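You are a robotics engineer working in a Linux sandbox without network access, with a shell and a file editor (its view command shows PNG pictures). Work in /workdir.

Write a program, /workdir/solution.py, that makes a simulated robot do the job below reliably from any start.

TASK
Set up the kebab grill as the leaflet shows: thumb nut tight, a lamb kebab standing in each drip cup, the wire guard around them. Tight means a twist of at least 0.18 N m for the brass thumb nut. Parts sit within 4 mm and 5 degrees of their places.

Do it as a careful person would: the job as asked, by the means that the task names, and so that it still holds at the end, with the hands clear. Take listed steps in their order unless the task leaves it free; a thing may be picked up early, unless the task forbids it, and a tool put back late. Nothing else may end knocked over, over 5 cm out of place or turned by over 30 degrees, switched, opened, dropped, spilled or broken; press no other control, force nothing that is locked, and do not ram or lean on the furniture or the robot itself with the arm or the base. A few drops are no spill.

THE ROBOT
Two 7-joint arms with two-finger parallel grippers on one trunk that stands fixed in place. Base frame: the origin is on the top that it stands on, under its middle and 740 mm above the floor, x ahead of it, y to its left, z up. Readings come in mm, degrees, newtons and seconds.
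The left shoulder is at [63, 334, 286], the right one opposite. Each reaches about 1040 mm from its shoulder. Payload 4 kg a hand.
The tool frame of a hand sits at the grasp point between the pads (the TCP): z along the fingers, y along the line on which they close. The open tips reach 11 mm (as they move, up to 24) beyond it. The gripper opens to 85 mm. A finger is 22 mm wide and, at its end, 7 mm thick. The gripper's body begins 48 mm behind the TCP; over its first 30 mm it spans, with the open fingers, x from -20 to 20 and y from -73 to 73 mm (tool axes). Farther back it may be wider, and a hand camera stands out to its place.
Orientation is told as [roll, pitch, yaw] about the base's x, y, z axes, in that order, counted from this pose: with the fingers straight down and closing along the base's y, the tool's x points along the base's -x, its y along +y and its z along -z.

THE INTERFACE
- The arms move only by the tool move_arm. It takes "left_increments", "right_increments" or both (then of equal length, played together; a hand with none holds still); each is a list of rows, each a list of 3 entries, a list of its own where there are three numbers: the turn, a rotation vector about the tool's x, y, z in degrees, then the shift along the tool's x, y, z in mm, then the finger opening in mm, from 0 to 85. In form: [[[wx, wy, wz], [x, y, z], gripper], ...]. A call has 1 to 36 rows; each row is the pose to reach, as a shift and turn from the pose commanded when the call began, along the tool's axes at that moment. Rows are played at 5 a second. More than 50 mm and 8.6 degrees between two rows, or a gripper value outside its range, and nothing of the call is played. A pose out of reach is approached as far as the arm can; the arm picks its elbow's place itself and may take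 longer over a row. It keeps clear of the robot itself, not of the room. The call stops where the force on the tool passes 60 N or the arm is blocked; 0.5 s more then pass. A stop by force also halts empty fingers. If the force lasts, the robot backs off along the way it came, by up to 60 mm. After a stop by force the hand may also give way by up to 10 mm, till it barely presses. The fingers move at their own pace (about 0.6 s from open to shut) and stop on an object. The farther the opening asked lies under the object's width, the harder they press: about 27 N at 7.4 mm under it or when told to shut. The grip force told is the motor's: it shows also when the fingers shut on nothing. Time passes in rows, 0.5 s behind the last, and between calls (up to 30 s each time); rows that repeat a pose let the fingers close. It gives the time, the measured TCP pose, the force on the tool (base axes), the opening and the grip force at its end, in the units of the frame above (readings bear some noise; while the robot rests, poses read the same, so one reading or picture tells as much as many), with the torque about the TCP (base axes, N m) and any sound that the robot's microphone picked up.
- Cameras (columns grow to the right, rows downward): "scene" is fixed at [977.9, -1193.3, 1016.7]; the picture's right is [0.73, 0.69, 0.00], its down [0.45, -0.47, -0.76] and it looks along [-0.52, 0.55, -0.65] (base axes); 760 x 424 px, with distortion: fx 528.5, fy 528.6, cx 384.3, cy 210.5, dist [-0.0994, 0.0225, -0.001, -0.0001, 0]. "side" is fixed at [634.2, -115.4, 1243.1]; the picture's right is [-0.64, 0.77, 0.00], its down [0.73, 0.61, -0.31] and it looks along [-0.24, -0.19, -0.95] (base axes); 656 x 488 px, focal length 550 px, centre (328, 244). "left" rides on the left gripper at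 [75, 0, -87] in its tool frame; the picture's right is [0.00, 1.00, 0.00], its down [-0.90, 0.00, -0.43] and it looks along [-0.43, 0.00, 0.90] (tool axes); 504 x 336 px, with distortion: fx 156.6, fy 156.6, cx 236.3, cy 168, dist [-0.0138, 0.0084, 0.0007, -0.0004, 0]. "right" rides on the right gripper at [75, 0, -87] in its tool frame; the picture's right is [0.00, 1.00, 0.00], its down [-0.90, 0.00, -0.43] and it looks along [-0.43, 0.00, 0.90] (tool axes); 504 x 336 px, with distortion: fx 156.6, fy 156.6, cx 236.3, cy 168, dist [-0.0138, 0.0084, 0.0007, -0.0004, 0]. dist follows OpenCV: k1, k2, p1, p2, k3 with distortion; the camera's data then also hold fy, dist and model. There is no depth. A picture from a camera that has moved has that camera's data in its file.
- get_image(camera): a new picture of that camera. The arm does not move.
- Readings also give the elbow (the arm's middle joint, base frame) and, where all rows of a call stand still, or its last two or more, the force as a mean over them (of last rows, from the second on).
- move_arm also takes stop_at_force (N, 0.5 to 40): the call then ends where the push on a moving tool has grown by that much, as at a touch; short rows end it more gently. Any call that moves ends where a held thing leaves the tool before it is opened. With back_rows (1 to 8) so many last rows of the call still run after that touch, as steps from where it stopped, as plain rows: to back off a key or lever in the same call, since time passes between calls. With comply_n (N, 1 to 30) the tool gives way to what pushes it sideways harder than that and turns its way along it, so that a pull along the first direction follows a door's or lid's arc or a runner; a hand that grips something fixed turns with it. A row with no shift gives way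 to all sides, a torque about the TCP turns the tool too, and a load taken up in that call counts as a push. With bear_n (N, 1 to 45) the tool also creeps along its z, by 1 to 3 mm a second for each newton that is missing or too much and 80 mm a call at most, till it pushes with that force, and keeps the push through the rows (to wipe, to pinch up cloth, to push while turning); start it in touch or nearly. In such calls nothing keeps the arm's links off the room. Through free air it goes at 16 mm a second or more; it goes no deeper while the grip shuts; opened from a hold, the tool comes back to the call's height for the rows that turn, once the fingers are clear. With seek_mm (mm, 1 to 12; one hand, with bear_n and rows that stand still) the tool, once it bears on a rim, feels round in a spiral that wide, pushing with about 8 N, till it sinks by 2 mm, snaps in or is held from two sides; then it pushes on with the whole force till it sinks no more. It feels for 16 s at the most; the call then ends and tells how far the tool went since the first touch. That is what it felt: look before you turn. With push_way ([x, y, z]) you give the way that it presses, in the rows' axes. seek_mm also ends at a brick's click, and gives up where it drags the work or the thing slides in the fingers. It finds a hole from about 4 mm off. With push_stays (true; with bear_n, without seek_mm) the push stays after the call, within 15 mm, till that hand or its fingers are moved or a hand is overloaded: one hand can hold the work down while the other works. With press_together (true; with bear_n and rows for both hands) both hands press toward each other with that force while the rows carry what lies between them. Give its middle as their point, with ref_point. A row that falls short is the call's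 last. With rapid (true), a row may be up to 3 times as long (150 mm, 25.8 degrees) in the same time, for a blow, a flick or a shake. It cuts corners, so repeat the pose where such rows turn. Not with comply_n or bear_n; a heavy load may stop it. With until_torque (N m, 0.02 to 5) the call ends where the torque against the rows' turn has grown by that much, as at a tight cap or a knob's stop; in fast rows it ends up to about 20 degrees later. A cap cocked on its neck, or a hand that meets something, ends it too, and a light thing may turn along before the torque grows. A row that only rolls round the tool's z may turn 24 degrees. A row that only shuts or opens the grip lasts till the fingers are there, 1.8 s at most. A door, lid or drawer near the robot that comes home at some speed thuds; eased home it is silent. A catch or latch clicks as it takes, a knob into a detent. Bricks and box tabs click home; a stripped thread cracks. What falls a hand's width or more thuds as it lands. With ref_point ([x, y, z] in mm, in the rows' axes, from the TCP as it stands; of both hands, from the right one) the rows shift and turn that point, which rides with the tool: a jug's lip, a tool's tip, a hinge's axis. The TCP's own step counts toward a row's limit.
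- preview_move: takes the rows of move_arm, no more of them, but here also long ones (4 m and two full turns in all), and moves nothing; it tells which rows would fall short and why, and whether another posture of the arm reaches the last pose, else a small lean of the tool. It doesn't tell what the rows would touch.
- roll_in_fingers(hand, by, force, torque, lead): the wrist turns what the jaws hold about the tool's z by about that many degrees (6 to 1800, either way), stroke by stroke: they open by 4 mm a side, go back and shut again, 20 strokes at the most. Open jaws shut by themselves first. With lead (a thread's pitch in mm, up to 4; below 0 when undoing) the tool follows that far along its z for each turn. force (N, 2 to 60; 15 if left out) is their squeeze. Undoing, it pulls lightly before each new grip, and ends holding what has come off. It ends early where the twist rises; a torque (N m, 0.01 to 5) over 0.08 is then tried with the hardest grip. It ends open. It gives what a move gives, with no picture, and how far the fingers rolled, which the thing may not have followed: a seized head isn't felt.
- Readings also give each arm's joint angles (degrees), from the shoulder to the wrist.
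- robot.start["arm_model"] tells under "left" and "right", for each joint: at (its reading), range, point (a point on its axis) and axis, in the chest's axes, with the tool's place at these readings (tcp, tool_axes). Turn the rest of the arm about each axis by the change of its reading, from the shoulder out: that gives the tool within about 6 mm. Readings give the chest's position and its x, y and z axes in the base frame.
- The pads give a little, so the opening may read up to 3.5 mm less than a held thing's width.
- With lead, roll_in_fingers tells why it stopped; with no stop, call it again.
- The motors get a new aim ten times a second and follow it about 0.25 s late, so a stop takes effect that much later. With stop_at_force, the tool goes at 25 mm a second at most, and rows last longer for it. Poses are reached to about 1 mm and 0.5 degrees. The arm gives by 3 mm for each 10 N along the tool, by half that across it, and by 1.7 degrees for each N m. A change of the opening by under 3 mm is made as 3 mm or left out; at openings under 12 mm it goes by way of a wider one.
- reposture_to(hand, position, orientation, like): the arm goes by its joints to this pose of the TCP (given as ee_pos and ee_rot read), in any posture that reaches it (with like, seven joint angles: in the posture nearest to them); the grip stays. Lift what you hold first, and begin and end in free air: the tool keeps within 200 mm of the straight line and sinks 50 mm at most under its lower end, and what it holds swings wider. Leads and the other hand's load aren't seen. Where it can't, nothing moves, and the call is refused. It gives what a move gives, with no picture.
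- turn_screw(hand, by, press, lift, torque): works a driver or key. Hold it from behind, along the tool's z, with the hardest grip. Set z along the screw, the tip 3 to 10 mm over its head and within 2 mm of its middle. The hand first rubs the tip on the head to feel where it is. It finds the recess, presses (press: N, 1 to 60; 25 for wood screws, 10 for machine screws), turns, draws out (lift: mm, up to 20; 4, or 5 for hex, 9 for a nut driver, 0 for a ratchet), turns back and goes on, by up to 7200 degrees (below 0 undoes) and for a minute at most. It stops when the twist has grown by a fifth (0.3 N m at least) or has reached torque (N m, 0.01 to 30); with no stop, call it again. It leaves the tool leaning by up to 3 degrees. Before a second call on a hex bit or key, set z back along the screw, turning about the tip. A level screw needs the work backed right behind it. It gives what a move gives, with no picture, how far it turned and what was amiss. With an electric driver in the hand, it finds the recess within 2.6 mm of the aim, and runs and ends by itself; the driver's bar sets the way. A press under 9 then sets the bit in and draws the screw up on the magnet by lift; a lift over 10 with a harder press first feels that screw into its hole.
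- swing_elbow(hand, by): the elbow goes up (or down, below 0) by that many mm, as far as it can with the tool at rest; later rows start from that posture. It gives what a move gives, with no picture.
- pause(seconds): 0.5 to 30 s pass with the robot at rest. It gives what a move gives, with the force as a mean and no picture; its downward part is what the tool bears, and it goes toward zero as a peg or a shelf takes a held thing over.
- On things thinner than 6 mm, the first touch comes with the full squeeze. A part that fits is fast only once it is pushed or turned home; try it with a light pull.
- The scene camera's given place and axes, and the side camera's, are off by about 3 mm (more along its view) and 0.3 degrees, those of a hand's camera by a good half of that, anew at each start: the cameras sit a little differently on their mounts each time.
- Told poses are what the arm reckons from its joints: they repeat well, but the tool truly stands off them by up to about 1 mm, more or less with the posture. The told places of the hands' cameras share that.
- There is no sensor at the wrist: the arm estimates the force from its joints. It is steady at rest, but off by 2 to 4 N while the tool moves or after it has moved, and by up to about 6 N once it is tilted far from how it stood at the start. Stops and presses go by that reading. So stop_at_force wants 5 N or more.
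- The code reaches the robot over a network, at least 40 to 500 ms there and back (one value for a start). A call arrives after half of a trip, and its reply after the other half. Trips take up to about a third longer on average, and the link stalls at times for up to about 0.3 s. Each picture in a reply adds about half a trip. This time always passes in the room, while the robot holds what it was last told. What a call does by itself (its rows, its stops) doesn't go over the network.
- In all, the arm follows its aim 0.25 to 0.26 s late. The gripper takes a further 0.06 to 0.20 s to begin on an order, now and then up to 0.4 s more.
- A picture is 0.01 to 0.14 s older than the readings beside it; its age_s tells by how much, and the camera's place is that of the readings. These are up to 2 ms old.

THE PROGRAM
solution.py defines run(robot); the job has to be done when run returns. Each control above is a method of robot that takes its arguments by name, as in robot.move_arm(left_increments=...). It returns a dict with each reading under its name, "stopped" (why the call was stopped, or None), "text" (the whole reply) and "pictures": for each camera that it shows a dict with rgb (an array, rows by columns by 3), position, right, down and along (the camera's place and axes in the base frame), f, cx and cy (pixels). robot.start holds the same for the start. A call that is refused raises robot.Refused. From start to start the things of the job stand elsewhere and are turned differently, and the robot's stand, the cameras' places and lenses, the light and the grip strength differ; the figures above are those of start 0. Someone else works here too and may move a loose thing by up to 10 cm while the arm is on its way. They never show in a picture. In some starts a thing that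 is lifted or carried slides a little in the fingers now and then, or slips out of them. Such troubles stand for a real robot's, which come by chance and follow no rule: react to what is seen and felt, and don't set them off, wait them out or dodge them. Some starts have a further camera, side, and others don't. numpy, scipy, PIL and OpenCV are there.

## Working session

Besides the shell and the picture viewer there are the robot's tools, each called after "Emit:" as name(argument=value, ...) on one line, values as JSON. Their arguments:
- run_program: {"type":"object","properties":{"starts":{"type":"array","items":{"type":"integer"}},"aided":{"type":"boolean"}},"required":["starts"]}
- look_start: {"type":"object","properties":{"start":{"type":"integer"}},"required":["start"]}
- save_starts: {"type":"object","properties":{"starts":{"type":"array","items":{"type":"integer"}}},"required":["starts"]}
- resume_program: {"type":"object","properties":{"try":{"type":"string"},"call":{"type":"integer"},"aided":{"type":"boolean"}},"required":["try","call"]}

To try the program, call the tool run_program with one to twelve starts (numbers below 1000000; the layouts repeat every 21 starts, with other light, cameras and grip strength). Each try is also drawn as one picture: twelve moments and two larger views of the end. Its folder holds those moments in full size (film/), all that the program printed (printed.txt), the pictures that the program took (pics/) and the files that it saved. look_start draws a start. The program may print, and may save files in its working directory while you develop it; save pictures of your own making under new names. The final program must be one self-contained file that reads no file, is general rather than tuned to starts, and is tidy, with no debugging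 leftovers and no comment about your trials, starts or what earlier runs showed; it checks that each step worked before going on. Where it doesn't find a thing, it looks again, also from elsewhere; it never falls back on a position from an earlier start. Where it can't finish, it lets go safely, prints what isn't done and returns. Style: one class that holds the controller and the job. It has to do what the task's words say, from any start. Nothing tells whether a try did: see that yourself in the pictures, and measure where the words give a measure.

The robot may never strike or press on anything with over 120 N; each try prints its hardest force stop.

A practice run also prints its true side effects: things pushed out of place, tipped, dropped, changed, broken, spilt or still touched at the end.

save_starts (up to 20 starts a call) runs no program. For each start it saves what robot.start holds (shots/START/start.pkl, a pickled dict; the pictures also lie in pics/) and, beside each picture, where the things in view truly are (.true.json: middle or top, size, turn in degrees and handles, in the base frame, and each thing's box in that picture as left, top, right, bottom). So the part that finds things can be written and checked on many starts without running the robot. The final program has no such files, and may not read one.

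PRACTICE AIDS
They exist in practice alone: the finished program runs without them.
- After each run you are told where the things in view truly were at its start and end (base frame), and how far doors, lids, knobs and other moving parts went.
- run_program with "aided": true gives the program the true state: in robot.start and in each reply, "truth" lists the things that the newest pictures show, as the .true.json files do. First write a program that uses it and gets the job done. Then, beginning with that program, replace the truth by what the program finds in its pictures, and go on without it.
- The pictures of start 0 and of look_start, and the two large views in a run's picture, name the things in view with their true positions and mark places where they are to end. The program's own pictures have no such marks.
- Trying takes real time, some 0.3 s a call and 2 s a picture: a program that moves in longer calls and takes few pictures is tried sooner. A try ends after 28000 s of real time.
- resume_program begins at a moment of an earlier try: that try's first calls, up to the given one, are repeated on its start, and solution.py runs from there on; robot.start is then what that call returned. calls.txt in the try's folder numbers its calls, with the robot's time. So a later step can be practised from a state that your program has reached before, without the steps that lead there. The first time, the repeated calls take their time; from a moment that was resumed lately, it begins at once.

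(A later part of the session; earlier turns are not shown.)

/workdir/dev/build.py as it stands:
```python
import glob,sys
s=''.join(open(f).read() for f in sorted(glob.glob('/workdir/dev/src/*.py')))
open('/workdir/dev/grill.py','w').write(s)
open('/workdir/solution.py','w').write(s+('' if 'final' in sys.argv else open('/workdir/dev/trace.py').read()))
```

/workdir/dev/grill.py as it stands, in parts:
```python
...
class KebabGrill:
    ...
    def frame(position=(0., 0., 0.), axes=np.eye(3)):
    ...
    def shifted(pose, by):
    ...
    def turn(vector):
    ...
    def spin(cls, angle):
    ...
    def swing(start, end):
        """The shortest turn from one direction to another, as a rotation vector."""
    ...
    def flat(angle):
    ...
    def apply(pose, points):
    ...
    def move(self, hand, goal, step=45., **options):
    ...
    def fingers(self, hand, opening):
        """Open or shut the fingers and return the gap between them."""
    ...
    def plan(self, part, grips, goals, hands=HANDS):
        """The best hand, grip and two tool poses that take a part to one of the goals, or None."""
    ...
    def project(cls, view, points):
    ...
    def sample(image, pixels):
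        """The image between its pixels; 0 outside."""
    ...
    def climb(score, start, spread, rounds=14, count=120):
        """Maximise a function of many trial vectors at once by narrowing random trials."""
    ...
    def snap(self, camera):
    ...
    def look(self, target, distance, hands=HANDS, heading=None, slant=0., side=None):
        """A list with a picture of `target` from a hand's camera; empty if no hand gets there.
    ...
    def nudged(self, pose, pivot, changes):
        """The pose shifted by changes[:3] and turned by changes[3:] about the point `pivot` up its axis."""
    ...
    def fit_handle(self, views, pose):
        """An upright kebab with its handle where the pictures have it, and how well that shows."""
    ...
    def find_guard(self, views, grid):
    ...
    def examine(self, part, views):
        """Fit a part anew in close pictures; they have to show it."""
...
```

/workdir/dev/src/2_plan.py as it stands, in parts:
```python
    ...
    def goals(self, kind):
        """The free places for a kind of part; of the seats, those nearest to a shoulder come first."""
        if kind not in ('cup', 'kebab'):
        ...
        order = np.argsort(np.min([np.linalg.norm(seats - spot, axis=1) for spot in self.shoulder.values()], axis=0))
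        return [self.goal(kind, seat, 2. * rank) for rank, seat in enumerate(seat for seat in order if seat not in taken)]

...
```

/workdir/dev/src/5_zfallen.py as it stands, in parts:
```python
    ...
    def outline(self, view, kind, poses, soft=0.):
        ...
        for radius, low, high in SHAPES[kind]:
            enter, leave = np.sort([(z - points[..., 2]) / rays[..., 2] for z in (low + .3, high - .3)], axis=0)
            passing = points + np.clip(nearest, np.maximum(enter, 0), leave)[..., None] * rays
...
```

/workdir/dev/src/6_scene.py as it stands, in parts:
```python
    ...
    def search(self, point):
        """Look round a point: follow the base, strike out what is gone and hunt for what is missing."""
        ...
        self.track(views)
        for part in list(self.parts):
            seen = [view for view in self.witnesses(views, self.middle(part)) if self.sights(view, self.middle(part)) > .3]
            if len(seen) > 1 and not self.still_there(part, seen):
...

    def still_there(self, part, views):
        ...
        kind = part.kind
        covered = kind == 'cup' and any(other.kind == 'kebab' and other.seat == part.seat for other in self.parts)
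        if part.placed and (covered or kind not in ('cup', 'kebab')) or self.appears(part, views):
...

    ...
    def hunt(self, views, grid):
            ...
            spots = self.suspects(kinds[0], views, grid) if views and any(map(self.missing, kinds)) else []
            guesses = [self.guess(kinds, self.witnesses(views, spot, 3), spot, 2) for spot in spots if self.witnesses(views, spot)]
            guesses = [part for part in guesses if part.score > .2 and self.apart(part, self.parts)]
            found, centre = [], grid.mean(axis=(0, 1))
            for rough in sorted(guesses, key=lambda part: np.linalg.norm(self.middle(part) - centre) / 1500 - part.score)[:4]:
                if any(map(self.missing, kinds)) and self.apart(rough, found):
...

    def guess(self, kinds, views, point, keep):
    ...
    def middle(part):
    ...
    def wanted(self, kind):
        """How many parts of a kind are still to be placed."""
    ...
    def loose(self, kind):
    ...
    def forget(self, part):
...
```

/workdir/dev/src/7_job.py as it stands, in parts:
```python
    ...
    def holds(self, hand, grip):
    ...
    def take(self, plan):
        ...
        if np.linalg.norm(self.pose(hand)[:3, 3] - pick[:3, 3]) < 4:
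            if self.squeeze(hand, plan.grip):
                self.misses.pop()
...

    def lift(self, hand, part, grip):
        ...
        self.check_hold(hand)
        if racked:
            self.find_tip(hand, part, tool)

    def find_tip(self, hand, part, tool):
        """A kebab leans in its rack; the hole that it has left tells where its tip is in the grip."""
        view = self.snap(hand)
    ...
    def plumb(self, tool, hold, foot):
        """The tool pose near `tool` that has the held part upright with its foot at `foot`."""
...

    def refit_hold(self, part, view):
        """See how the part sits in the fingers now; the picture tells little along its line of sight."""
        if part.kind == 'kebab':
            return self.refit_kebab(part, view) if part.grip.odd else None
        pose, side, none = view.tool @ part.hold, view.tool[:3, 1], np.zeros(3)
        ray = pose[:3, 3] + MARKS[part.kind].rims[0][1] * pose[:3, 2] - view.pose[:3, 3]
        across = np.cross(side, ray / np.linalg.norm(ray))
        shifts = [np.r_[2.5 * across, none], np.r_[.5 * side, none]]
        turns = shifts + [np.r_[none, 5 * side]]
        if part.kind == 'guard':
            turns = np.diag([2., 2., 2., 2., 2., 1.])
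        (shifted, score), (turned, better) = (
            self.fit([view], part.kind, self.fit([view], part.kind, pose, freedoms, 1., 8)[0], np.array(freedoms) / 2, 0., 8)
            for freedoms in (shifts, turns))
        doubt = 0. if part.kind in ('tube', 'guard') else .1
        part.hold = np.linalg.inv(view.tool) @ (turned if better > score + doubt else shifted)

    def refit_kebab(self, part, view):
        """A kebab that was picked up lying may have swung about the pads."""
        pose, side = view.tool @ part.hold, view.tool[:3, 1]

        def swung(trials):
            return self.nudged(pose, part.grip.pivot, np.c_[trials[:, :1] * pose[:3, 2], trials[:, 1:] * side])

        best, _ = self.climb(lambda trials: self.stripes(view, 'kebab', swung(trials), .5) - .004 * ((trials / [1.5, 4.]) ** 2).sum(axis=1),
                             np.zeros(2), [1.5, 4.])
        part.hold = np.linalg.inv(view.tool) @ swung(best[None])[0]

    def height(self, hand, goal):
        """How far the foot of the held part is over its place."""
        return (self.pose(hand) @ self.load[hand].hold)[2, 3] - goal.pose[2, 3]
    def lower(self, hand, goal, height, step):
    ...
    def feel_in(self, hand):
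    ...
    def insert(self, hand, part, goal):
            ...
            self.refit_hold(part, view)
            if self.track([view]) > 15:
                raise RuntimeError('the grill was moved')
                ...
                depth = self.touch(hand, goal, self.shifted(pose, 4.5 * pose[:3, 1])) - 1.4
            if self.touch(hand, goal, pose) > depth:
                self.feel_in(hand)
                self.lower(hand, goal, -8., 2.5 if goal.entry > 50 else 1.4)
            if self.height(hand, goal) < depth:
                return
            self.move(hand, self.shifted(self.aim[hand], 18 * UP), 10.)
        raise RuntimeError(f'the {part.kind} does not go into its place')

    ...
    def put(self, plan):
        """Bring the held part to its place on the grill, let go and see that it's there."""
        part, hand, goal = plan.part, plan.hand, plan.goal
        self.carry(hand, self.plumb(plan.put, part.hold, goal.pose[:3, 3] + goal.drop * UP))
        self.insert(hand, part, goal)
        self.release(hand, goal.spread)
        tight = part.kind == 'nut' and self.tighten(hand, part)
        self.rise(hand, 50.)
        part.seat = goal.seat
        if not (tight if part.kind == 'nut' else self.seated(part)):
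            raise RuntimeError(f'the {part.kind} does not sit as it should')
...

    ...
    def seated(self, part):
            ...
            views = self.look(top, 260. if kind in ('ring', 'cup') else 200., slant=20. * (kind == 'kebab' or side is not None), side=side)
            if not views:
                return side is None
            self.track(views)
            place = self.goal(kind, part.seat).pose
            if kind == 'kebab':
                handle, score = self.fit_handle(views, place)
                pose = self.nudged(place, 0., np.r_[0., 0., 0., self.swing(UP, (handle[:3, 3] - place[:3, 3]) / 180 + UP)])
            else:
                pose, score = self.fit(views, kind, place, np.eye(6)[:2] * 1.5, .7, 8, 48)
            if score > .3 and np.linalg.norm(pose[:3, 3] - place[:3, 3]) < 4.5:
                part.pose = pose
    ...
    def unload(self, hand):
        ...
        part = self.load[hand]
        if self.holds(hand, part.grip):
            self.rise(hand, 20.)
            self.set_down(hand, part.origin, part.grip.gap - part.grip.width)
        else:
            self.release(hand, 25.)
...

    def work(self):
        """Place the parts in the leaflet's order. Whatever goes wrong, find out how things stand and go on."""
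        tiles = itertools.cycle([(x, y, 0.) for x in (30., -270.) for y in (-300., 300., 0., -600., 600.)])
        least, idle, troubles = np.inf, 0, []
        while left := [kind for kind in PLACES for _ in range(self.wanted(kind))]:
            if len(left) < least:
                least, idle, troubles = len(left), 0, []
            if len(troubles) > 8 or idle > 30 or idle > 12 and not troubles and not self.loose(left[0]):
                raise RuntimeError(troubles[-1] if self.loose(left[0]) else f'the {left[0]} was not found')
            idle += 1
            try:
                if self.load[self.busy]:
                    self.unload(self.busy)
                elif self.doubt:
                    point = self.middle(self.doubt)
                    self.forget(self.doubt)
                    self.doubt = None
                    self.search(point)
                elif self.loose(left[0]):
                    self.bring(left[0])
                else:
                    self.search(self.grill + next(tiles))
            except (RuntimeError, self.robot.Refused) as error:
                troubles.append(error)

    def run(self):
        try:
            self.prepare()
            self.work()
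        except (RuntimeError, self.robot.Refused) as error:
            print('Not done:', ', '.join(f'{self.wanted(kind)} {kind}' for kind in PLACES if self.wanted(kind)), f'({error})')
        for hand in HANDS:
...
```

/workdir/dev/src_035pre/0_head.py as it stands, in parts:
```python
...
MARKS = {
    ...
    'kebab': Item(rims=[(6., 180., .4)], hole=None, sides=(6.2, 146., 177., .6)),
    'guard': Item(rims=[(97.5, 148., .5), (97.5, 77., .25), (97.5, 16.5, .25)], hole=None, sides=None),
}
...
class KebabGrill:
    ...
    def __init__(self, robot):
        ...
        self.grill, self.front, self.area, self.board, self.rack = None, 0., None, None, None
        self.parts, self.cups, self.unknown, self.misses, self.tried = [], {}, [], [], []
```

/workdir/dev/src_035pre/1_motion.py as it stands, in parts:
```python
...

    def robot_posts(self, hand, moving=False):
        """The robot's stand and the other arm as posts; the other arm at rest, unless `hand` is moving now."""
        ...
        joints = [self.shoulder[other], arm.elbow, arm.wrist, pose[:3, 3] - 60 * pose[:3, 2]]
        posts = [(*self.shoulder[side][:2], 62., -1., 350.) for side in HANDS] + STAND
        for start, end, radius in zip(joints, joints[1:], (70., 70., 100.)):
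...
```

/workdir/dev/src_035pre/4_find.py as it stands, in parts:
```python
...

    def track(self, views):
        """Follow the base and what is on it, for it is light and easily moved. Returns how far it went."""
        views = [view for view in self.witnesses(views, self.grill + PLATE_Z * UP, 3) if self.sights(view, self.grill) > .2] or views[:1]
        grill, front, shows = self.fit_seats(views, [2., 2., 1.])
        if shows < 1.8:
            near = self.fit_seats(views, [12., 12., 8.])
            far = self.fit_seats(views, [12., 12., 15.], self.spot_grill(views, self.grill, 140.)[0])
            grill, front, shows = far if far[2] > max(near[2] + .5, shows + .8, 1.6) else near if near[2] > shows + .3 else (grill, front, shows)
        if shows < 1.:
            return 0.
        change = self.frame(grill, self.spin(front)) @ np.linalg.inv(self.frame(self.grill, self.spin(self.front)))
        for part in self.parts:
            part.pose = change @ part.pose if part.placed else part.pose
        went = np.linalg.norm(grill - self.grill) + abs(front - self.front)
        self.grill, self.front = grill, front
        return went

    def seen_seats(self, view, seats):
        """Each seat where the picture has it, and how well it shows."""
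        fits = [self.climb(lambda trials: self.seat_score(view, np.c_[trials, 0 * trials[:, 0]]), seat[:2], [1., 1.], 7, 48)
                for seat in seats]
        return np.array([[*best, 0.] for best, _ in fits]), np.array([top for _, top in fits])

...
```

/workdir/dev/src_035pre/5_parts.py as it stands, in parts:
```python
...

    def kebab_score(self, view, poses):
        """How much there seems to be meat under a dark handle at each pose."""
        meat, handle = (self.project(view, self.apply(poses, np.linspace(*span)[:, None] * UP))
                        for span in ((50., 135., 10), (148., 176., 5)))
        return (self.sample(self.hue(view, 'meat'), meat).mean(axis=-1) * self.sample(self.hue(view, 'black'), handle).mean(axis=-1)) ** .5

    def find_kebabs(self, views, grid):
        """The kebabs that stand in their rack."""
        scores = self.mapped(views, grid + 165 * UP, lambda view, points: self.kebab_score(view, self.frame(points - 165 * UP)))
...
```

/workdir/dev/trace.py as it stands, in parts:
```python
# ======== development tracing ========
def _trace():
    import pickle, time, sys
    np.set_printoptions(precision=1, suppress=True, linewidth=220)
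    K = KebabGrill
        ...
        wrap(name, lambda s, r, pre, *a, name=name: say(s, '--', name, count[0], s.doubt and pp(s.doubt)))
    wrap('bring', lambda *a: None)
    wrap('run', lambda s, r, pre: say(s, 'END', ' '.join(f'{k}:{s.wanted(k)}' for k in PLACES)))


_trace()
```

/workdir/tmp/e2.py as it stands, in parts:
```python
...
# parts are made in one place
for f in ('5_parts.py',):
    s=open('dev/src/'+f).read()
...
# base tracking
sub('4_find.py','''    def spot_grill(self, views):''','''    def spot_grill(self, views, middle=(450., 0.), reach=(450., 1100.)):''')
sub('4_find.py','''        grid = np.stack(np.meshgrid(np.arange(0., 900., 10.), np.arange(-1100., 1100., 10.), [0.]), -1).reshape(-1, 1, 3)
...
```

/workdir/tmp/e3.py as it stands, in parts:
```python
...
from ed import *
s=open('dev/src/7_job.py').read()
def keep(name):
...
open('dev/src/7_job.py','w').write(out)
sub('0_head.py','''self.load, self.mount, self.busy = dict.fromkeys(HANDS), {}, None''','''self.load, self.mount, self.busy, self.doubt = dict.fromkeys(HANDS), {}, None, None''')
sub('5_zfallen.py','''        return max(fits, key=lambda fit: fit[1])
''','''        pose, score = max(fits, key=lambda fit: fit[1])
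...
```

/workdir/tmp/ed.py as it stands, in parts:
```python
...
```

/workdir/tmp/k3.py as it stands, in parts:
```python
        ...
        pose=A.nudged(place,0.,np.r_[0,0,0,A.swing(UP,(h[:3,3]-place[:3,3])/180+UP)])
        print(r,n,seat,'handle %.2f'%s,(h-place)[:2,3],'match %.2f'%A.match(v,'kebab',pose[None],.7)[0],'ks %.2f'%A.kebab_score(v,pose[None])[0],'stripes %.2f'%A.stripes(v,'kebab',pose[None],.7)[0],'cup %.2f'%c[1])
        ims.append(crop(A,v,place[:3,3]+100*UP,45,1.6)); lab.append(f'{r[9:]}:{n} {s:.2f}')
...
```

```bash
cd /workdir; cp -r dev/src dev/src_036pre; cat > tmp/e1.py <<'E'
from ed import *
# 1 track
put('4_find.py','track','''
    def track(self, views):
        """Follow the base and what is on it, for it is light and easily moved. Returns how far it went."""
        views = [view for view in self.witnesses(views, self.grill + PLATE_Z * UP, 3) if self.sights(view, self.grill) > .2] or views[:1]
        grill, front, shows = self.fit_seats(views, [2., 2., 1.])
        if shows < 1.8:
            near = self.fit_seats(views, [12., 12., 8.])
            far = self.fit_seats(views, [12., 12., 15.], self.spot_grill(views, self.grill, 140.)[0])
            wide = far if far[2] > max(near[2] + .5, shows + .8, 1.6) else near
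            caps = [part.pose for part in self.parts if part.kind == 'cap' and part.placed]
            if wide[2] > shows + .3 and all(self.shows(views, 'cap', self.shifted(cap, wide[0] - self.grill))
                                            > self.shows(views, 'cap', cap) + .15 for cap in caps):
                grill, front, shows = wide
        if shows < 1.:
            return 0.
        change = self.frame(grill, self.spin(front)) @ np.linalg.inv(self.frame(self.grill, self.spin(self.front)))
        for part in self.parts:
            part.pose = change @ part.pose if part.placed else part.pose
        went = np.linalg.norm(grill - self.grill) + abs(front - self.front)
        self.grill, self.front = grill, front
        return went
''')
# 2 guard
sub('0_head.py',"""    'guard': Item(rims=[(97.5, 148., .5), (97.5, 77., .25), (97.5, 16.5, .25)], hole=None, sides=None),""",
"""    'guard': Item(rims=[(99., 148., .3), (96., 148., .25), (96., 132., .15), (97.5, 75., .25), (97.5, 12., .25)], hole=None,
                  sides=None),""")
put('7_job.py','refit_hold','''
    def refit_hold(self, part, view):
        """See how the part sits in the fingers now; the picture tells little along its line of sight."""
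        if part.kind == 'guard':
            return self.refit_guard(part, view)
        if part.kind == 'kebab':
            return self.refit_kebab(part, view) if part.grip.odd and part.grip.tilt > 10 else None
        pose, side, none = view.tool @ part.hold, view.tool[:3, 1], np.zeros(3)
        ray = pose[:3, 3] + MARKS[part.kind].rims[0][1] * pose[:3, 2] - view.pose[:3, 3]
        across = np.cross(side, ray / np.linalg.norm(ray))
        shifts = [np.r_[2.5 * across, none], np.r_[.5 * side, none]]
        (shifted, score), (turned, better) = (
            self.fit([view], part.kind, self.fit([view], part.kind, pose, freedoms, 1., 8)[0], np.array(freedoms) / 2, 0., 8)
            for freedoms in (shifts, shifts + [np.r_[none, 5 * side]]))
        part.hold = np.linalg.inv(view.tool) @ (turned if better > score + .1 * (part.kind != 'tube') else shifted)

    def refit_guard(self, part, view):
        """The guard hangs from its rim and may sag or swing any way."""
        spread, best = np.array([3., 1.5, 3., 7., 6., 3.]), np.zeros(6)

        def swung(trials):
            return self.frame(trials[..., :3], self.turn(trials[..., 3:])) @ part.hold

        for soft, share in ((2.5, 1.), (1., .4), (0., .2)):
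            best, top = self.climb(lambda trials: self.match(view, 'guard', view.tool @ swung(trials), soft)
                                   - .003 * ((trials / spread) ** 2).sum(axis=1), best, share * spread, 10, 300)
        part.hold = swung(best)
        if top < .2:
            raise RuntimeError('the guard hangs askew')
''')
sub('7_job.py','''        """A kebab that was picked up lying may have swung about the pads."""''','''        """A kebab that was picked up lying may have swung about the pads; the picture can't tell a small swing."""''')
sub('7_job.py','''        part.hold = np.linalg.inv(view.tool) @ swung(best[None])[0]''','''        if abs(best[1]) > 3:
            part.hold = np.linalg.inv(view.tool) @ swung(best[None])[0]''')
sub('7_job.py','''        if racked:
            self.find_tip(hand, part, tool)
''','''        if racked:
            self.find_tip(hand, part, tool)
        elif part.kind == 'guard':
            self.refit_hold(part, self.snap(hand))
''')
# 3 insert
sub('7_job.py','''            if self.touch(hand, goal, pose) > depth:
                self.feel_in(hand)
                self.lower(hand, goal, -8., 2.5 if goal.entry > 50 else 1.4)
            if self.height(hand, goal) < depth:
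                return
            self.move(hand, self.shifted(self.aim[hand], 18 * UP), 10.)
''','''            if depth < self.touch(hand, goal, pose) < goal.entry + 6:
                self.feel_in(hand)
                self.lower(hand, goal, -8., 2.5 if goal.entry > 50 else 1.4)
            height = self.height(hand, goal)
            if height < depth and (part.kind != 'kebab' or height > -6.5):
                return
            self.move(hand, self.shifted(self.aim[hand], (goal.drop - height if part.kind in ('kebab', 'guard') else 18) * UP), 10.)
''')
# 4 seated
sub('7_job.py',"if score > .3 and np.linalg","if score > (.55 if kind == 'kebab' else .3) and np.linalg")
put('5_parts.py','kebab_score','''
    def kebab_score(self, view, poses):
        """How much there seems to be meat under a dark handle at each pose."""
        meat, handle = (self.project(view, self.apply(poses, np.linspace(*span)[:, None] * UP))
                        for span in ((50., 135., 10), (148., 176., 5)))
        dark = self.sample(self.hue(view, 'black'), handle) * (1 - self.sample(self.hue(view, 'meat'), handle))
        return (self.sample(self.hue(view, 'meat'), meat).mean(axis=-1) * np.maximum(dark.mean(axis=-1), 0)) ** .5
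''')
# 5 squeeze
put('7_job.py','squeeze','''
    def squeeze(self, hand, part, grip):
        """Shut the fingers on a part. Meat must not be crushed: it is gripped step by step, and a kebab's
        handle only once nothing wider is in the way."""
        steps = np.arange(30., 16., -3.1) if grip.shut is None else [19., grip.shut] if part.kind == 'kebab' else [grip.shut]
        for opening in steps:
            self.fingers(hand, opening)
            if self.now[hand + '_grasp_force'] > 6:
                break
        return self.holds(hand, grip)
''')
sub('7_job.py','self.squeeze(hand, plan.grip)','self.squeeze(hand, part, plan.grip)')
# 6 search
sub('6_scene.py','''        for part in list(self.parts):
            seen =''','''        for part in sorted(self.parts, key=lambda part: part.kind != 'kebab'):
            seen =''')
sub('5_zfallen.py',"(z - points[..., 2]) / rays[..., 2] for z","(z - points[..., 2]) / (rays[..., 2] + 1e-9) for z")
E
cd tmp; python e1.py; python ../dev/build.py; python k3.py | cut -c1-75 | grep -E ' (130|138|149|160|178|198|203|208|265|304|110|115|120|136|157|162|167|172) '
```

```text
035_start19 130 4 handle 0.71 [ 2.6 11.9] match 0.14 ks 0.58 stripes 0.11 c
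035_start19 138 4 handle 0.73 [ 2.8 10.6] match 0.21 ks 0.52 stripes 0.12 c
035_start19 149 3 handle 1.06 [-0.6  0.9] match 0.59 ks 0.47 stripes 0.12 c
035_start19 157 3 handle -0.07 [-6.5 -2.8] match -0.03 ks 0.00 stripes -0.1
035_start19 160 4 handle 0.70 [-5.  7.] match 0.12 ks 0.34 stripes 0.09 cup
035_start19 178 3 handle 1.03 [-9.3 -4.6] match 0.64 ks 0.40 stripes 0.21 c
035_start19 198 5 handle 0.89 [2.6 5.4] match 0.54 ks 0.49 stripes 0.21 cup
035_start19 203 2 handle 0.94 [-7.3 -1.1] match 0.46 ks 0.45 stripes 0.14 c
035_start19 208 6 handle 1.11 [ 1.8 -3.6] match 0.57 ks 0.51 stripes 0.10 c
035_start19 265 4 handle 0.96 [-2.9 -3.5] match 0.32 ks 0.58 stripes 0.27 c
035_start19 304 5 handle 0.77 [9.1 5.4] match 0.54 ks 0.18 stripes 0.20 cup
035_start5 110 2 handle 1.08 [0.1 2.5] match 0.44 ks 0.65 stripes 0.12 cup 
035_start5 115 5 handle 0.78 [-0.3 -4.6] match 0.41 ks 0.44 stripes 0.04 cu
035_start5 120 3 handle 1.22 [-2.5 -2.6] match 0.72 ks 0.49 stripes 0.25 cu
035_start5 136 5 handle 0.77 [ 0.1 -5. ] match 0.45 ks 0.40 stripes 0.26 cu
035_start5 149 2 handle 1.09 [-0.6  2. ] match 0.61 ks 0.47 stripes 0.16 cu
035_start5 157 4 handle 1.22 [-5.1  2.6] match 0.55 ks 0.66 stripes 0.27 cu
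035_start5 162 1 handle 0.75 [-1.1  3.9] match 0.29 ks 0.38 stripes 0.09 cu
035_start5 167 6 handle 0.70 [7.1 3.4] match 0.23 ks 0.33 stripes 0.16 cup 
035_start5 172 0 handle 0.76 [-4.3 -6. ] match 0.52 ks 0.37 stripes 0.11 cu
```

```bash
cd /workdir/tmp; cat > k4.py <<'E'
from r import *
ims=[]
for n in (130,138,160,149):
    A,v=L('035_start19',n); seat=4 if n!=149 else 3
    place=A.goal('kebab',seat).pose; h,s=A.fit_handle([v],place)
    c=place[:3,3]+130*UP; im=crop(A,v,c,60,3); u=A.project(v,c)
    for z in list(np.linspace(50,135,10))+list(np.linspace(148,176,5)):
        p=(A.project(v,h[:3,3]+z*UP)-u+60.5)*3-.5; cv2.circle(im,tuple(np.round(p).astype(int).tolist()),1,(0,255,0),-1)
    ims.append(im)
sheet(ims,4)
E
python k4.py
```

```text
(no output)
```

View /workdir/tmp/a.png

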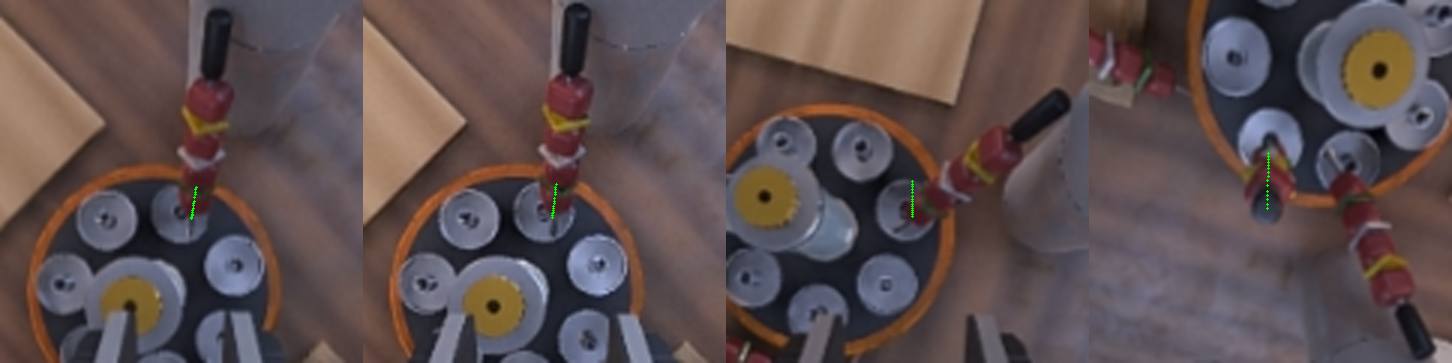

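```bash
cd /workdir/tmp; cat > k5.py <<'E'
from r import *
import os
def handle(A,v,pose):
    pts=np.vstack([4.5*A.flat(np.arange(0,360,45.))+z*UP for z in (160.,170.,179.)])
    px=A.project(v,A.apply(pose,pts)); rgb=A.sample(v.rgb,px); med=np.median(v.rgb[...,0])
    ring=A.project(v,A.apply(pose,10*A.flat(np.arange(0,360,30.))+180*UP))
    return np.quantile(rgb[:,0]/med,[.25,.5,.75]).round(2)*100, A.sample(A.hue(v,'meat'),px).mean().round(2), np.quantile(A.sample(A.hue(v,'black'),px),.25).round(2)
fs=[('035_start19',n,s) for n,s in [(130,4),(138,4),(160,4),(149,3),(178,3),(198,5),(203,2),(208,6),(265,4),(304,5)]]+[('035_start5',n,s) for n,s in [(110,2),(115,5),(120,3),(136,5),(149,2),(157,4),(162,1),(167,6),(172,0)]]
for r,n,seat in fs:
    A,v=L(r,n); A.track([v]); place=A.goal('kebab',seat).pose; h,s=A.fit_handle([v],place)
    pose=A.nudged(place,0.,np.r_[0,0,0,A.swing(UP,(h[:3,3]-place[:3,3])/180+UP)])
    print(r,n,'%.2f'%s,handle(A,v,h),'match %.2f'%A.match(v,'kebab',h[None],.7)[0])
E
python k5.py; ls ../runs/032_start11/*seated_kebab* ../runs/032_start*/*seated_kebab* | wc -l
```

```text
035_start19 130 0.71 (array([77., 82., 91.]), np.float32(0.29), np.float32(0.49)) match 0.29
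035_start19 138 0.73 (array([73., 84., 91.]), np.float32(0.3), np.float32(0.46)) match 0.30
035_start19 160 0.70 (array([48., 61., 77.]), np.float32(0.0), np.float32(0.75)) match 0.12
035_start19 149 1.06 (array([48., 54., 64.]), np.float32(0.0), np.float32(0.97)) match 0.60
035_start19 178 1.03 (array([36., 53., 77.]), np.float32(0.0), np.float32(0.8)) match 0.67
035_start19 198 0.89 (array([41., 47., 54.]), np.float32(0.0), np.float32(1.0)) match 0.48
035_start19 203 0.94 (array([35., 41., 55.]), np.float32(0.0), np.float32(0.99)) match 0.49
035_start19 208 1.11 (array([52., 58., 65.]), np.float32(0.0), np.float32(0.96)) match 0.58
035_start19 265 0.96 (array([47., 56., 68.]), np.float32(0.0), np.float32(0.91)) match 0.34
035_start19 304 0.77 (array([50., 55., 64.]), np.float32(0.0), np.float32(0.97)) match 0.57
035_start5 110 1.08 (array([50., 56., 62.]), np.float32(0.0), np.float32(0.95)) match 0.44
035_start5 115 0.78 (array([55., 64., 74.]), np.float32(0.0), np.float32(0.73)) match 0.41
035_start5 120 1.22 (array([38., 49., 71.]), np.float32(0.0), np.float32(0.89)) match 0.74
035_start5 136 0.77 (array([52., 59., 67.]), np.float32(0.0), np.float32(0.89)) match 0.44
035_start5 149 1.09 (array([42., 52., 64.]), np.float32(0.0), np.float32(0.97)) match 0.62
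035_start5 157 1.22 (array([48., 55., 69.]), np.float32(0.0), np.float32(0.92)) match 0.56
035_start5 162 0.75 (array([38., 54., 80.]), np.float32(0.05), np.float32(0.74)) match 0.32
035_start5 167 0.70 (array([46., 55., 64.]), np.float32(0.0), np.float32(0.95)) match 0.26
035_start5 172 0.76 (array([48., 52., 60.]), np.float32(0.0), np.float32(0.96)) match 0.49
27
```

```bash
cd /workdir; cat > tmp/e2.py <<'E'
from ed import *
sub('7_job.py','''            if not views:
                return side is None
            self.track(views)
            place = self.goal(kind, part.seat).pose
            if kind == 'kebab':
                handle, score''','''            if not views:
                return side is None
            self.track(views)
            place = self.goal(kind, part.seat).pose
            if kind == 'kebab':
                views += self.look(top, 200., (self.busy,), slant=30., side=self.bearing(views[0].pose[:3, 3] - top) + 90)
                handle, score''')
sub('6_scene.py','''            guesses = [self.guess(kinds, self.witnesses(views, spot, 3), spot, 2) for spot in spots if self.witnesses(views, spot)]
''','''            guesses = [self.guess(kinds, self.witnesses(views, spot, 3), spot, 2) for spot in spots
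                       if self.witnesses(views, spot) and abs(spot[0] - self.grill[0]) < 320
                       and self.distance(spot[None, None], self.fixed_posts()) > -10]
''')
sub('1_motion.py','''    def robot_posts(self, hand, moving=False):''','''    def fixed_posts(self):
        return [(*self.shoulder[hand][:2], 62., -1., 350.) for hand in HANDS] + STAND

    def robot_posts(self, hand, moving=False):''')
sub('1_motion.py',"posts = [(*self.shoulder[side][:2], 62., -1., 350.) for side in HANDS] + STAND","posts = self.fixed_posts()")
sub('0_head.py',"self.parts, self.cups, self.unknown, self.misses, self.tried = [], {}, [], [], []","self.parts, self.cups, self.unknown, self.misses, self.tried, self.balked = [], {}, [], [], [], []")
sub('2_plan.py','''        """The free places for a kind of part; of the seats, those nearest to a shoulder come first."""''','''        """The free places for a kind of part; of the seats, those near a shoulder come first, and those that gave trouble last."""''')
sub('2_plan.py','''        return [self.goal(kind, seat, 2. * rank) for rank''','''        order = sorted(order, key=lambda seat: self.balked.count((kind, seat)))
        return [self.goal(kind, seat, 2. * rank) for rank''')
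sub('7_job.py','''        self.carry(hand, self.plumb(plan.put, part.hold, goal.pose[:3, 3] + goal.drop * UP))
        self.insert(hand, part, goal)
''','''        self.carry(hand, self.plumb(plan.put, part.hold, goal.pose[:3, 3] + goal.drop * UP))
        self.insert(hand, part, goal)
''')
sub('7_job.py','''        if self.holds(hand, part.grip):
            self.rise(hand, 20.)
''','''        if self.holds(hand, part.grip):
            self.balked.append((part.kind, part.seat))
            self.rise(hand, 20.)
''')
sub('7_job.py','''        part, hand, goal = plan.part, plan.hand, plan.goal
''','''        part, hand, goal = plan.part, plan.hand, plan.goal
        part.seat = goal.seat
''')
sub('7_job.py','''        self.rise(hand, 50.)
        part.seat = goal.seat
''','''        self.rise(hand, 50.)
''')
sub('6_scene.py',"any(other.kind == 'kebab' and other.seat == part.seat for other in self.parts)","any(other.kind == 'kebab' and other.placed and other.seat == part.seat for other in self.parts)")
put('7_job.py','work','''
    def work(self):
        """Place the parts in the leaflet's order. Whatever goes wrong, find out how things stand and go on.
        The grill is looked over when troubles pile up, and before the guard goes on."""
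        tiles = itertools.cycle([(x, y, 0.) for x in (30., -270.) for y in (-300., 300., 0., -600., 600.)])
        least, idle, troubles, review = np.inf, 0, [], False
        while left := [kind for kind in PLACES for _ in range(self.wanted(kind))]:
            if len(left) < least:
                least, idle, troubles, review = len(left), 0, [], left == ['guard']
            if len(troubles) > 8 or idle > 30 or idle > 12 and not self.loose(left[0]):
                raise RuntimeError(troubles[-1] if self.loose(left[0]) else f'the {left[0]} was not found')
            idle += 1
            try:
                if self.load[self.busy]:
                    self.unload(self.busy)
                elif self.doubt:
                    point = self.middle(self.doubt)
                    self.forget(self.doubt)
                    self.doubt = None
                    self.search(point)
                elif review:
                    review = False
                    self.search(self.grill)
                elif self.loose(left[0]):
                    self.bring(left[0])
                else:
                    self.search(self.grill + next(tiles))
            except (RuntimeError, self.robot.Refused) as error:
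                troubles.append(error)
                review = len(troubles) % 2 == 0
''')
E
cd tmp; python e2.py; cd ..; grep -n "idle" dev/src/7_job.py
```

```text
300:        least, idle, troubles, review = np.inf, 0, [], False
303:                least, idle, troubles, review = len(left), 0, [], left == ['guard']
304:            if len(troubles) > 8 or idle > 30 or idle > 12 and not self.loose(left[0]):
306:            idle += 1
```

```bash
cd /workdir; cat > tmp/e3.py <<'E'
from ed import *
put('7_job.py','work','''
    def work(self):
        """Place the parts in the leaflet's order. Whatever goes wrong, find out how things stand and go on.
        The grill is looked over when troubles pile up, and before the guard goes on."""
        least = np.inf
        while left := [kind for kind in PLACES for _ in range(self.wanted(kind))]:
            if len(left) < least:
                least, steps, troubles, review = len(left), 0, [], left == ['guard']
                tiles = [(x, y, 0.) for x in (30., -240.) for y in (-300., 300., 0., -600., 600.)]
            steps += 1
            if len(troubles) > 8 or steps > 40 or not tiles and not self.loose(left[0]):
                raise RuntimeError(troubles[-1] if troubles and self.loose(left[0]) else f'the {left[0]} is not to be had')
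            try:
                if self.load[self.busy]:
                    self.unload(self.busy)
                elif self.doubt:
                    point = self.middle(self.doubt)
                    self.forget(self.doubt)
                    self.doubt = None
                    self.search(point)
                elif review:
                    review = False
                    self.search(self.grill)
                elif self.loose(left[0]):
                    self.bring(left[0])
                else:
                    self.search(self.grill + tiles.pop(0))
            except (RuntimeError, self.robot.Refused) as error:
                troubles.append(error)
                review = len(troubles) % 2 == 0
''')
sub('/workdir/dev/trace.py',"    wrap('bring', lambda *a: None)\n","""    wrap('bring', lambda *a: None)
    play0, run0 = K.play, K.run

    class Cap(BaseException):
        pass

    def play(s, *a, **k):
        if s.now['time'] > CAP:
            raise Cap()
        return play0(s, *a, **k)

    def run(s):
        try:
            run0(s)
        except Cap:
            print('TIME CAP')
    K.play, K.run = play, run
""")
sub('/workdir/dev/trace.py',"\n\n_trace()","\n\nCAP = 2100\n_trace()")
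E
cd tmp; python e3.py; cd ..; python dev/build.py; cat > tmp/t2.py <<'E'
from r import *
for f in sorted(glob.glob('/workdir/runs/03[2-5]*/*guard.pkl'))[:40]:
    A,v=load(f); g=A.load[v.camera]
    if 'insert' in f:
        h=g.hold.copy(); G=A.grill.copy()
        try: A.refit_hold(g,v); e=''
        except RuntimeError as x: e=str(x)
        print(f[14:],'turn',Rotation.from_matrix(g.hold[:3,:3]@h[:3,:3].T).as_rotvec(degrees=True),'%.2f'%A.match(v,'guard',(v.tool@g.hold)[None],.7)[0],e,'went %.1f'%A.track([v]))
    elif 'take' in f:
        g=A.loose('guard')[0]; p=g.pose.copy(); A.examine(g,[v]); print(f[14:],(g.pose-p)[:3,3],'%.2f'%A.shows([v],'guard',g.pose))
for r in sorted(glob.glob('/workdir/runs/03[2-5]*')):
    fs=sorted(glob.glob(r+'/*_survey.pkl'))
    if len(fs)<10: continue
    A=load(fs[-1])[0]; views=[load(f)[1] for f in fs[:12]]
    grid = A.grid(A.grill + [-260, -660, 0], A.grill + [270, 660, 0])
    g=A.find_guard(views,grid); print(r,[(p.pose[:3,3],round(p.score,2)) for p in g])
E
cd tmp; python t2.py
```

```text
032_start11/105_take_guard.pkl [-0.6 -0.3 -0.6] 0.75
032_start11/106_take_guard.pkl [-1.5  1.1  0. ] 0.59
032_start11/107_insert_guard.pkl turn [-0.5  0.3 -1.8] 0.38  went 1.8
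032_start3/113_take_guard.pkl [ 0.8 -1.6 -0.1] 0.77
032_start3/114_take_guard.pkl [-0.5 -2.1  0. ] 0.61
/workdir/runs/032_start0 [(array([278.4, 192. ,   0.8]), np.float64(0.58))]
/workdir/runs/032_start11 [(array([227.1, 703.5,   0.7]), np.float64(0.67))]
/workdir/runs/032_start16 [(array([ 249.1, 1099.9,    0.7]), np.float64(0.67))]
/workdir/runs/032_start2 [(array([262.2, 177.3,   1.2]), np.float64(0.37))]
/workdir/runs/032_start3 [(array([177.6, 593.9,   1.3]), np.float64(0.63))]
/workdir/runs/032_start8 [(array([253.1, 137.1,   0.9]), np.float64(0.63))]
/workdir/runs/033_start13 [(array([374.6, 123.8,   0.5]), np.float64(0.57))]
/workdir/runs/033_start19 [(array([298.3, 172.1,   1.8]), np.float64(0.65))]
/workdir/runs/033_start5 [(array([253.6, 489.8,   1.3]), np.float64(0.68))]
/workdir/runs/034_start13 [(array([374.2, 124.5,   0.5]), np.float64(0.58))]
/workdir/runs/034_start19 [(array([298.3, 171.8,   1.6]), np.float64(0.66))]
/workdir/runs/034_start5 [(array([253.3, 490.1,   1.2]), np.float64(0.67))]
/workdir/runs/035_start13 [(array([374.6, 124.1,   0.5]), np.float64(0.56))]
/workdir/runs/035_start19 [(array([298. , 172.1,   1.6]), np.float64(0.65))]
/workdir/runs/035_start5 [(array([253.4, 490.1,   1.3]), np.float64(0.68))]
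```

```bash
cd /workdir/tmp; ls ../runs/035_start5/*guard* ../runs/03*/*guard* | sort -u | head -30; cat > t3.py <<'E'
from r import *
r='/workdir/runs/032_start2'
fs=sorted(glob.glob(r+'/*_survey.pkl'))
A=load(fs[-1])[0]; views=[load(f)[1] for f in fs[:12]]
grid = A.grid(A.grill + [-260, -660, 0], A.grill + [270, 660, 0])
g=A.find_guard(views,grid)[0]; ws=A.witnesses(views,g.pose[:3,3]+148*UP)
ims=[]
for v in ws:
    im=v.rgb.astype(np.uint8).copy()
    for r_,z,w in MARKS['guard'].rims:
        for q in A.project(v,A.apply(g.pose,r_*A.flat(np.arange(0,360,9.))+z*UP)): cv2.circle(im,tuple(np.round(q).astype(int).tolist()),0,(0,255,0),-1)
    ims.append(cv2.resize(im,None,fx=1.4,fy=1.4)); print(A.shows([v],'guard',g.pose))
sheet(ims,2)
E
python t3.py
```

```text
../runs/030_start4/036_take_guard.pkl
../runs/030_start4/037_take_guard.pkl
../runs/030_start4/038_insert_guard.pkl
../runs/030_start4/039_seated_guard.pkl
../runs/032_start11/105_take_guard.pkl
../runs/032_start11/106_take_guard.pkl
../runs/032_start11/107_insert_guard.pkl
../runs/032_start11/108_seated_guard.pkl
../runs/032_start3/113_take_guard.pkl
../runs/032_start3/114_take_guard.pkl
../runs/032_start3/115_search_guard.pkl
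../runs/032_start3/116_search_guard.pkl
../runs/032_start3/117_survey_guard.pkl
../runs/032_start3/118_survey_guard.pkl
../runs/032_start3/119_survey_guard.pkl
../runs/032_start3/120_survey_guard.pkl
../runs/032_start3/121_survey_guard.pkl
../runs/032_start3/122_survey_guard.pkl
../runs/032_start3/123_survey_guard.pkl
../runs/032_start3/124_survey_guard.pkl
../runs/032_start3/125_survey_guard.pkl
../runs/032_start3/126_survey_guard.pkl
../runs/032_start3/127_survey_guard.pkl
../runs/032_start3/128_survey_guard.pkl
../runs/032_start3/129_survey_guard.pkl
../runs/032_start3/130_survey_guard.pkl
../runs/032_start3/131_survey_guard.pkl
../runs/032_start3/132_survey_guard.pkl
../runs/032_start3/133_survey_guard.pkl
../runs/032_start3/134_survey_guard.pkl
0.39898219268932694
0.36613795399455396
0.4209931362964437
0.2277641995136592
```

View /workdir/tmp/a.png

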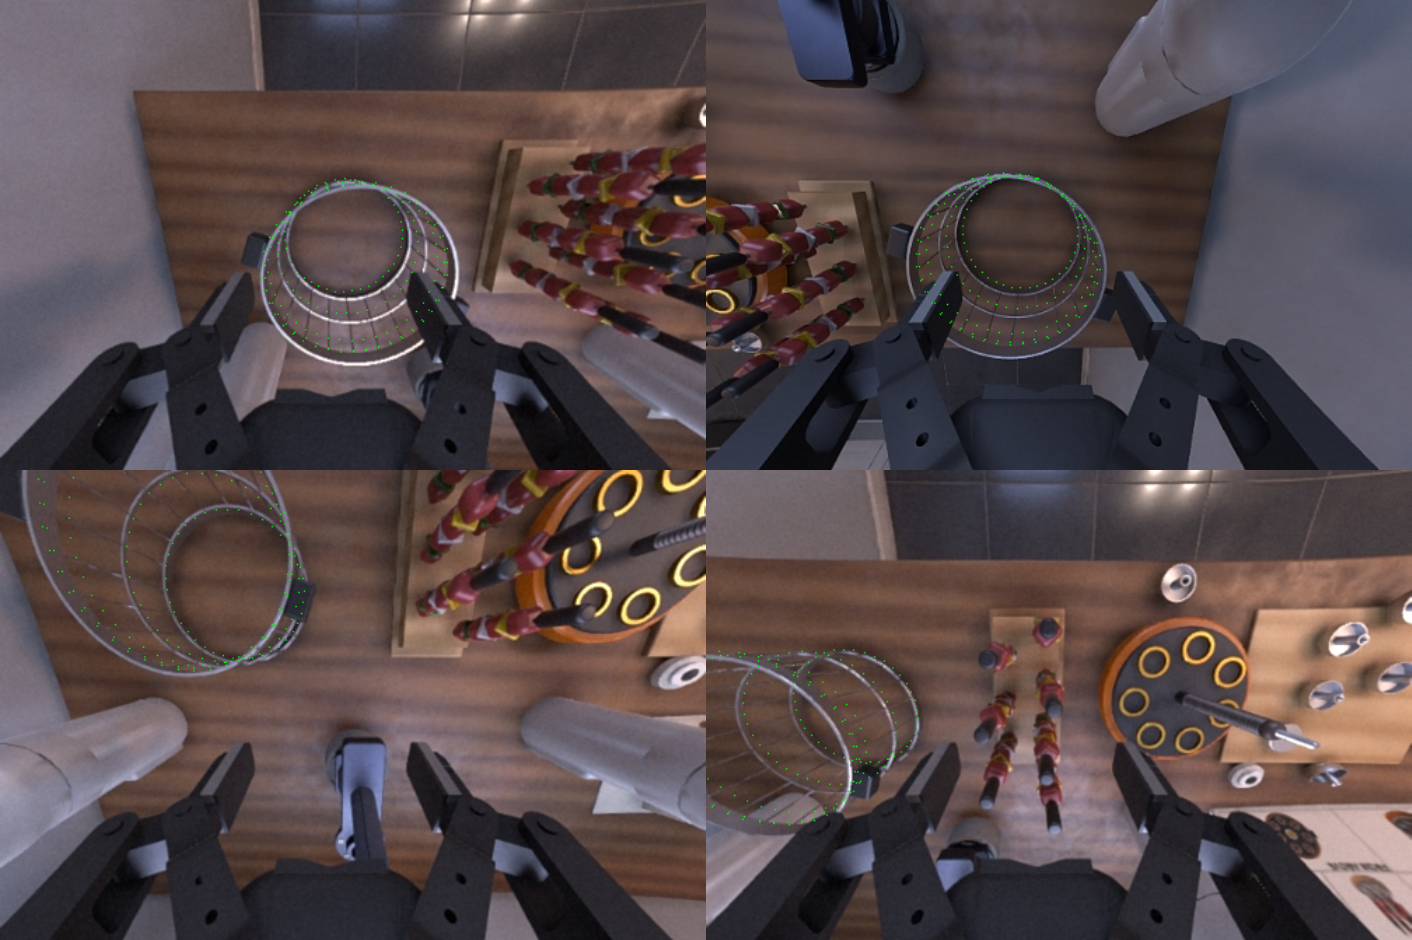

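```bash
cd /workdir/tmp; python - <<'E'
from r import *
A=load(sorted(glob.glob('/workdir/runs/032_start2/*_survey.pkl'))[-1])[0]
print({h:m[:3,3] for h,m in A.mount.items()})
E
grep -E 'cal|grill' ../runs/032_start2/log.txt | head -5; ls ../runs/035_start5 | tail -30 | tr '\n' ' '; df -h /workdir | tail -1; free -g | head -2
```

```text
{'right': array([  3.2,   5. , -16.8]), 'left': array([  1.4,   4.1, -10.8])}
[14|2] grill [ 240.8 -293.1    0. ] -0.8
[28|3] cal right 4 [  3.2   5.  -16.8] [ 240.2 -289.1    0. ] 1.6
[49|3] cal left 4 [  1.4   4.1 -10.8] [ 245.1 -288.1    0. ] 4.0
213_take_guard.pkl 214_insert_guard.pkl 215_look_round.pkl 216_look_round.pkl 217_look_round.pkl 218_look_round.pkl 219_take_guard.pkl 220_take_guard.pkl 221_insert_guard.pkl 222_look_round.pkl 223_look_round.pkl 224_look_round.pkl 225_look_round.pkl 226_take_guard.pkl 227_take_guard.pkl 228_insert_guard.pkl 229_look_round.pkl 230_look_round.pkl 231_look_round.pkl 232_look_round.pkl 233_take_guard.pkl 234_take_guard.pkl 235_insert_guard.pkl calls.txt film film.png log.txt pics printed.txt solution.py /dev/vda        252G  4.9G   77G   6% /
               total        used        free      shared  buff/cache   available
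Mem:               3           0           3           0           0           3
```

```bash
cd /workdir/tmp; sed -i "s#sorted(glob.glob('/workdir/runs/03\[2-5\]\*/\*guard.pkl'))\[:40\]#sorted(glob.glob('/workdir/runs/035*/*insert_guard.pkl'))#; s#^for r in sorted.*#for r in []:#" t2.py; python t2.py; cd ..; python dev/build.py; tail -3 solution.py
```

```text
035_start5/175_insert_guard.pkl turn [-0.9  0.9  0.1] 0.38  went 0.0
035_start5/182_insert_guard.pkl turn [-8.9  1.  -2.4] 0.54  went 0.9
035_start5/183_insert_guard.pkl turn [-5.   1.7 -1. ] 0.33  went 1.6
035_start5/184_insert_guard.pkl turn [-2. -0. -1.] 0.37  went 2.4
035_start5/191_insert_guard.pkl turn [-1.1  1.  -0.1] 0.38  went 0.0
035_start5/192_insert_guard.pkl turn [-2.2  2.5 -0.3] 0.33  went 0.0
035_start5/193_insert_guard.pkl turn [-4.4  3.5 -1.5] 0.42  went 0.0
035_start5/200_insert_guard.pkl turn [-0.2  0.6  0. ] 0.38  went 0.0
035_start5/207_insert_guard.pkl turn [-0.9  0.8 -1.2] 0.37  went 20.2
035_start5/214_insert_guard.pkl turn [-0.8  0.8 -2.4] 0.37  went 0.0
035_start5/221_insert_guard.pkl turn [-0.8  0.7 -1.2] 0.39  went 0.0
035_start5/228_insert_guard.pkl turn [-1.   0.8 -0.7] 0.38  went 0.0
035_start5/235_insert_guard.pkl turn [-1.2  0.2 -0.2] 0.37  went 0.0

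CAP = 2100
_trace()
```

```bash
cd /workdir/tmp; cat > t3.py <<'E'
from r import *
ims=[]
for n in (200,207,214):
    A,v=L('035_start5',n); cap=[p.pose for p in A.parts if p.kind=='cap'][0]
    print(n,A.grill,A.front,cap[:3,3],'cap',A.shows([v],'cap',cap), A.fit_seats([v],[2,2,1]),A.fit_seats([v],[12,12,8]))
    im=draw(A,v,'cap',cap,60,3); ims.append(im)
    G=A.grill.copy(); A.track([v]); print('   ->',A.grill,A.front,A.shows([v],'cap',A.shifted(cap,A.grill-G)))
sheet(ims,3)
E
python t3.py
```

```text
200 [244.2   1.2   0. ] -0.7901332700542802 [244.    0.3 182. ] cap 0.1445351117927311 (array([242.7,  -0.2,   0. ]), np.float64(-2.028344715907462), np.float64(0.5790340620825138)) (array([239.5, -11. ,   0. ]), np.float64(-18.75080781497899), np.float64(1.1050586778689788))
   -> [244.2   1.2   0. ] -0.7901332700542802 0.1445351117927311
207 [239.5 -11.    0. ] -18.75080781497899 [239.  -11.9 182. ] cap 0.06440692897724404 (array([241.9, -12.3,   0. ]), np.float64(-19.307273736081534), np.float64(0.3537787758896838)) (array([242. ,  -6.4,   0. ]), np.float64(-33.657074932314416), np.float64(1.0294697271034319))
   -> [242.   -6.4   0. ] -33.657074932314416 0.29808894752370946
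214 [242.   -6.4   0. ] -33.657074932314416 [241.4  -7.1 182. ] cap 0.1830093569907667 (array([240.4,  -7.9,   0. ]), np.float64(-34.79073154066721), np.float64(0.5569495353493441)) (array([239.3,  -6.9,   0. ]), np.float64(-46.734855139251806), np.float64(1.3417173855618147))
   -> [242.   -6.4   0. ] -33.657074932314416 0.1830093569907667
```

View /workdir/tmp/a.png

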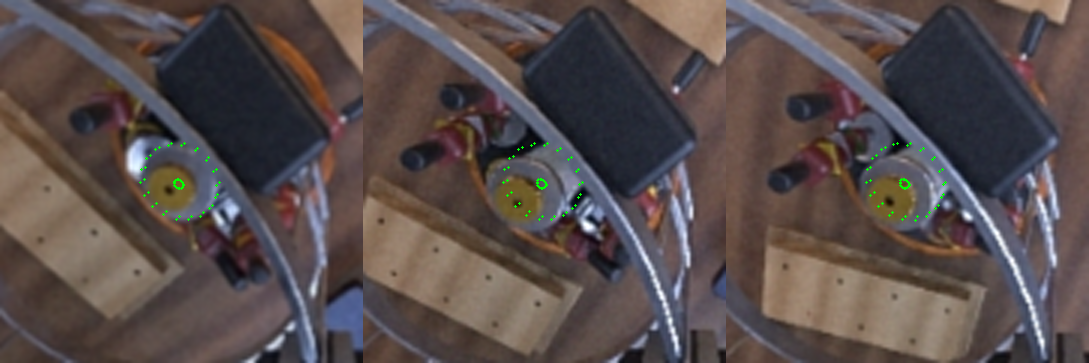

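```bash
cd /workdir/tmp; python - <<'E'
from ed import *
sub('7_job.py',"if self.track([view]) > 15:","if part.kind != 'guard' and self.track([view]) > 15:")
E
cd ..; python dev/build.py; python -c "import ast;ast.parse(open('solution.py').read())"
```

```text
(no output)
```

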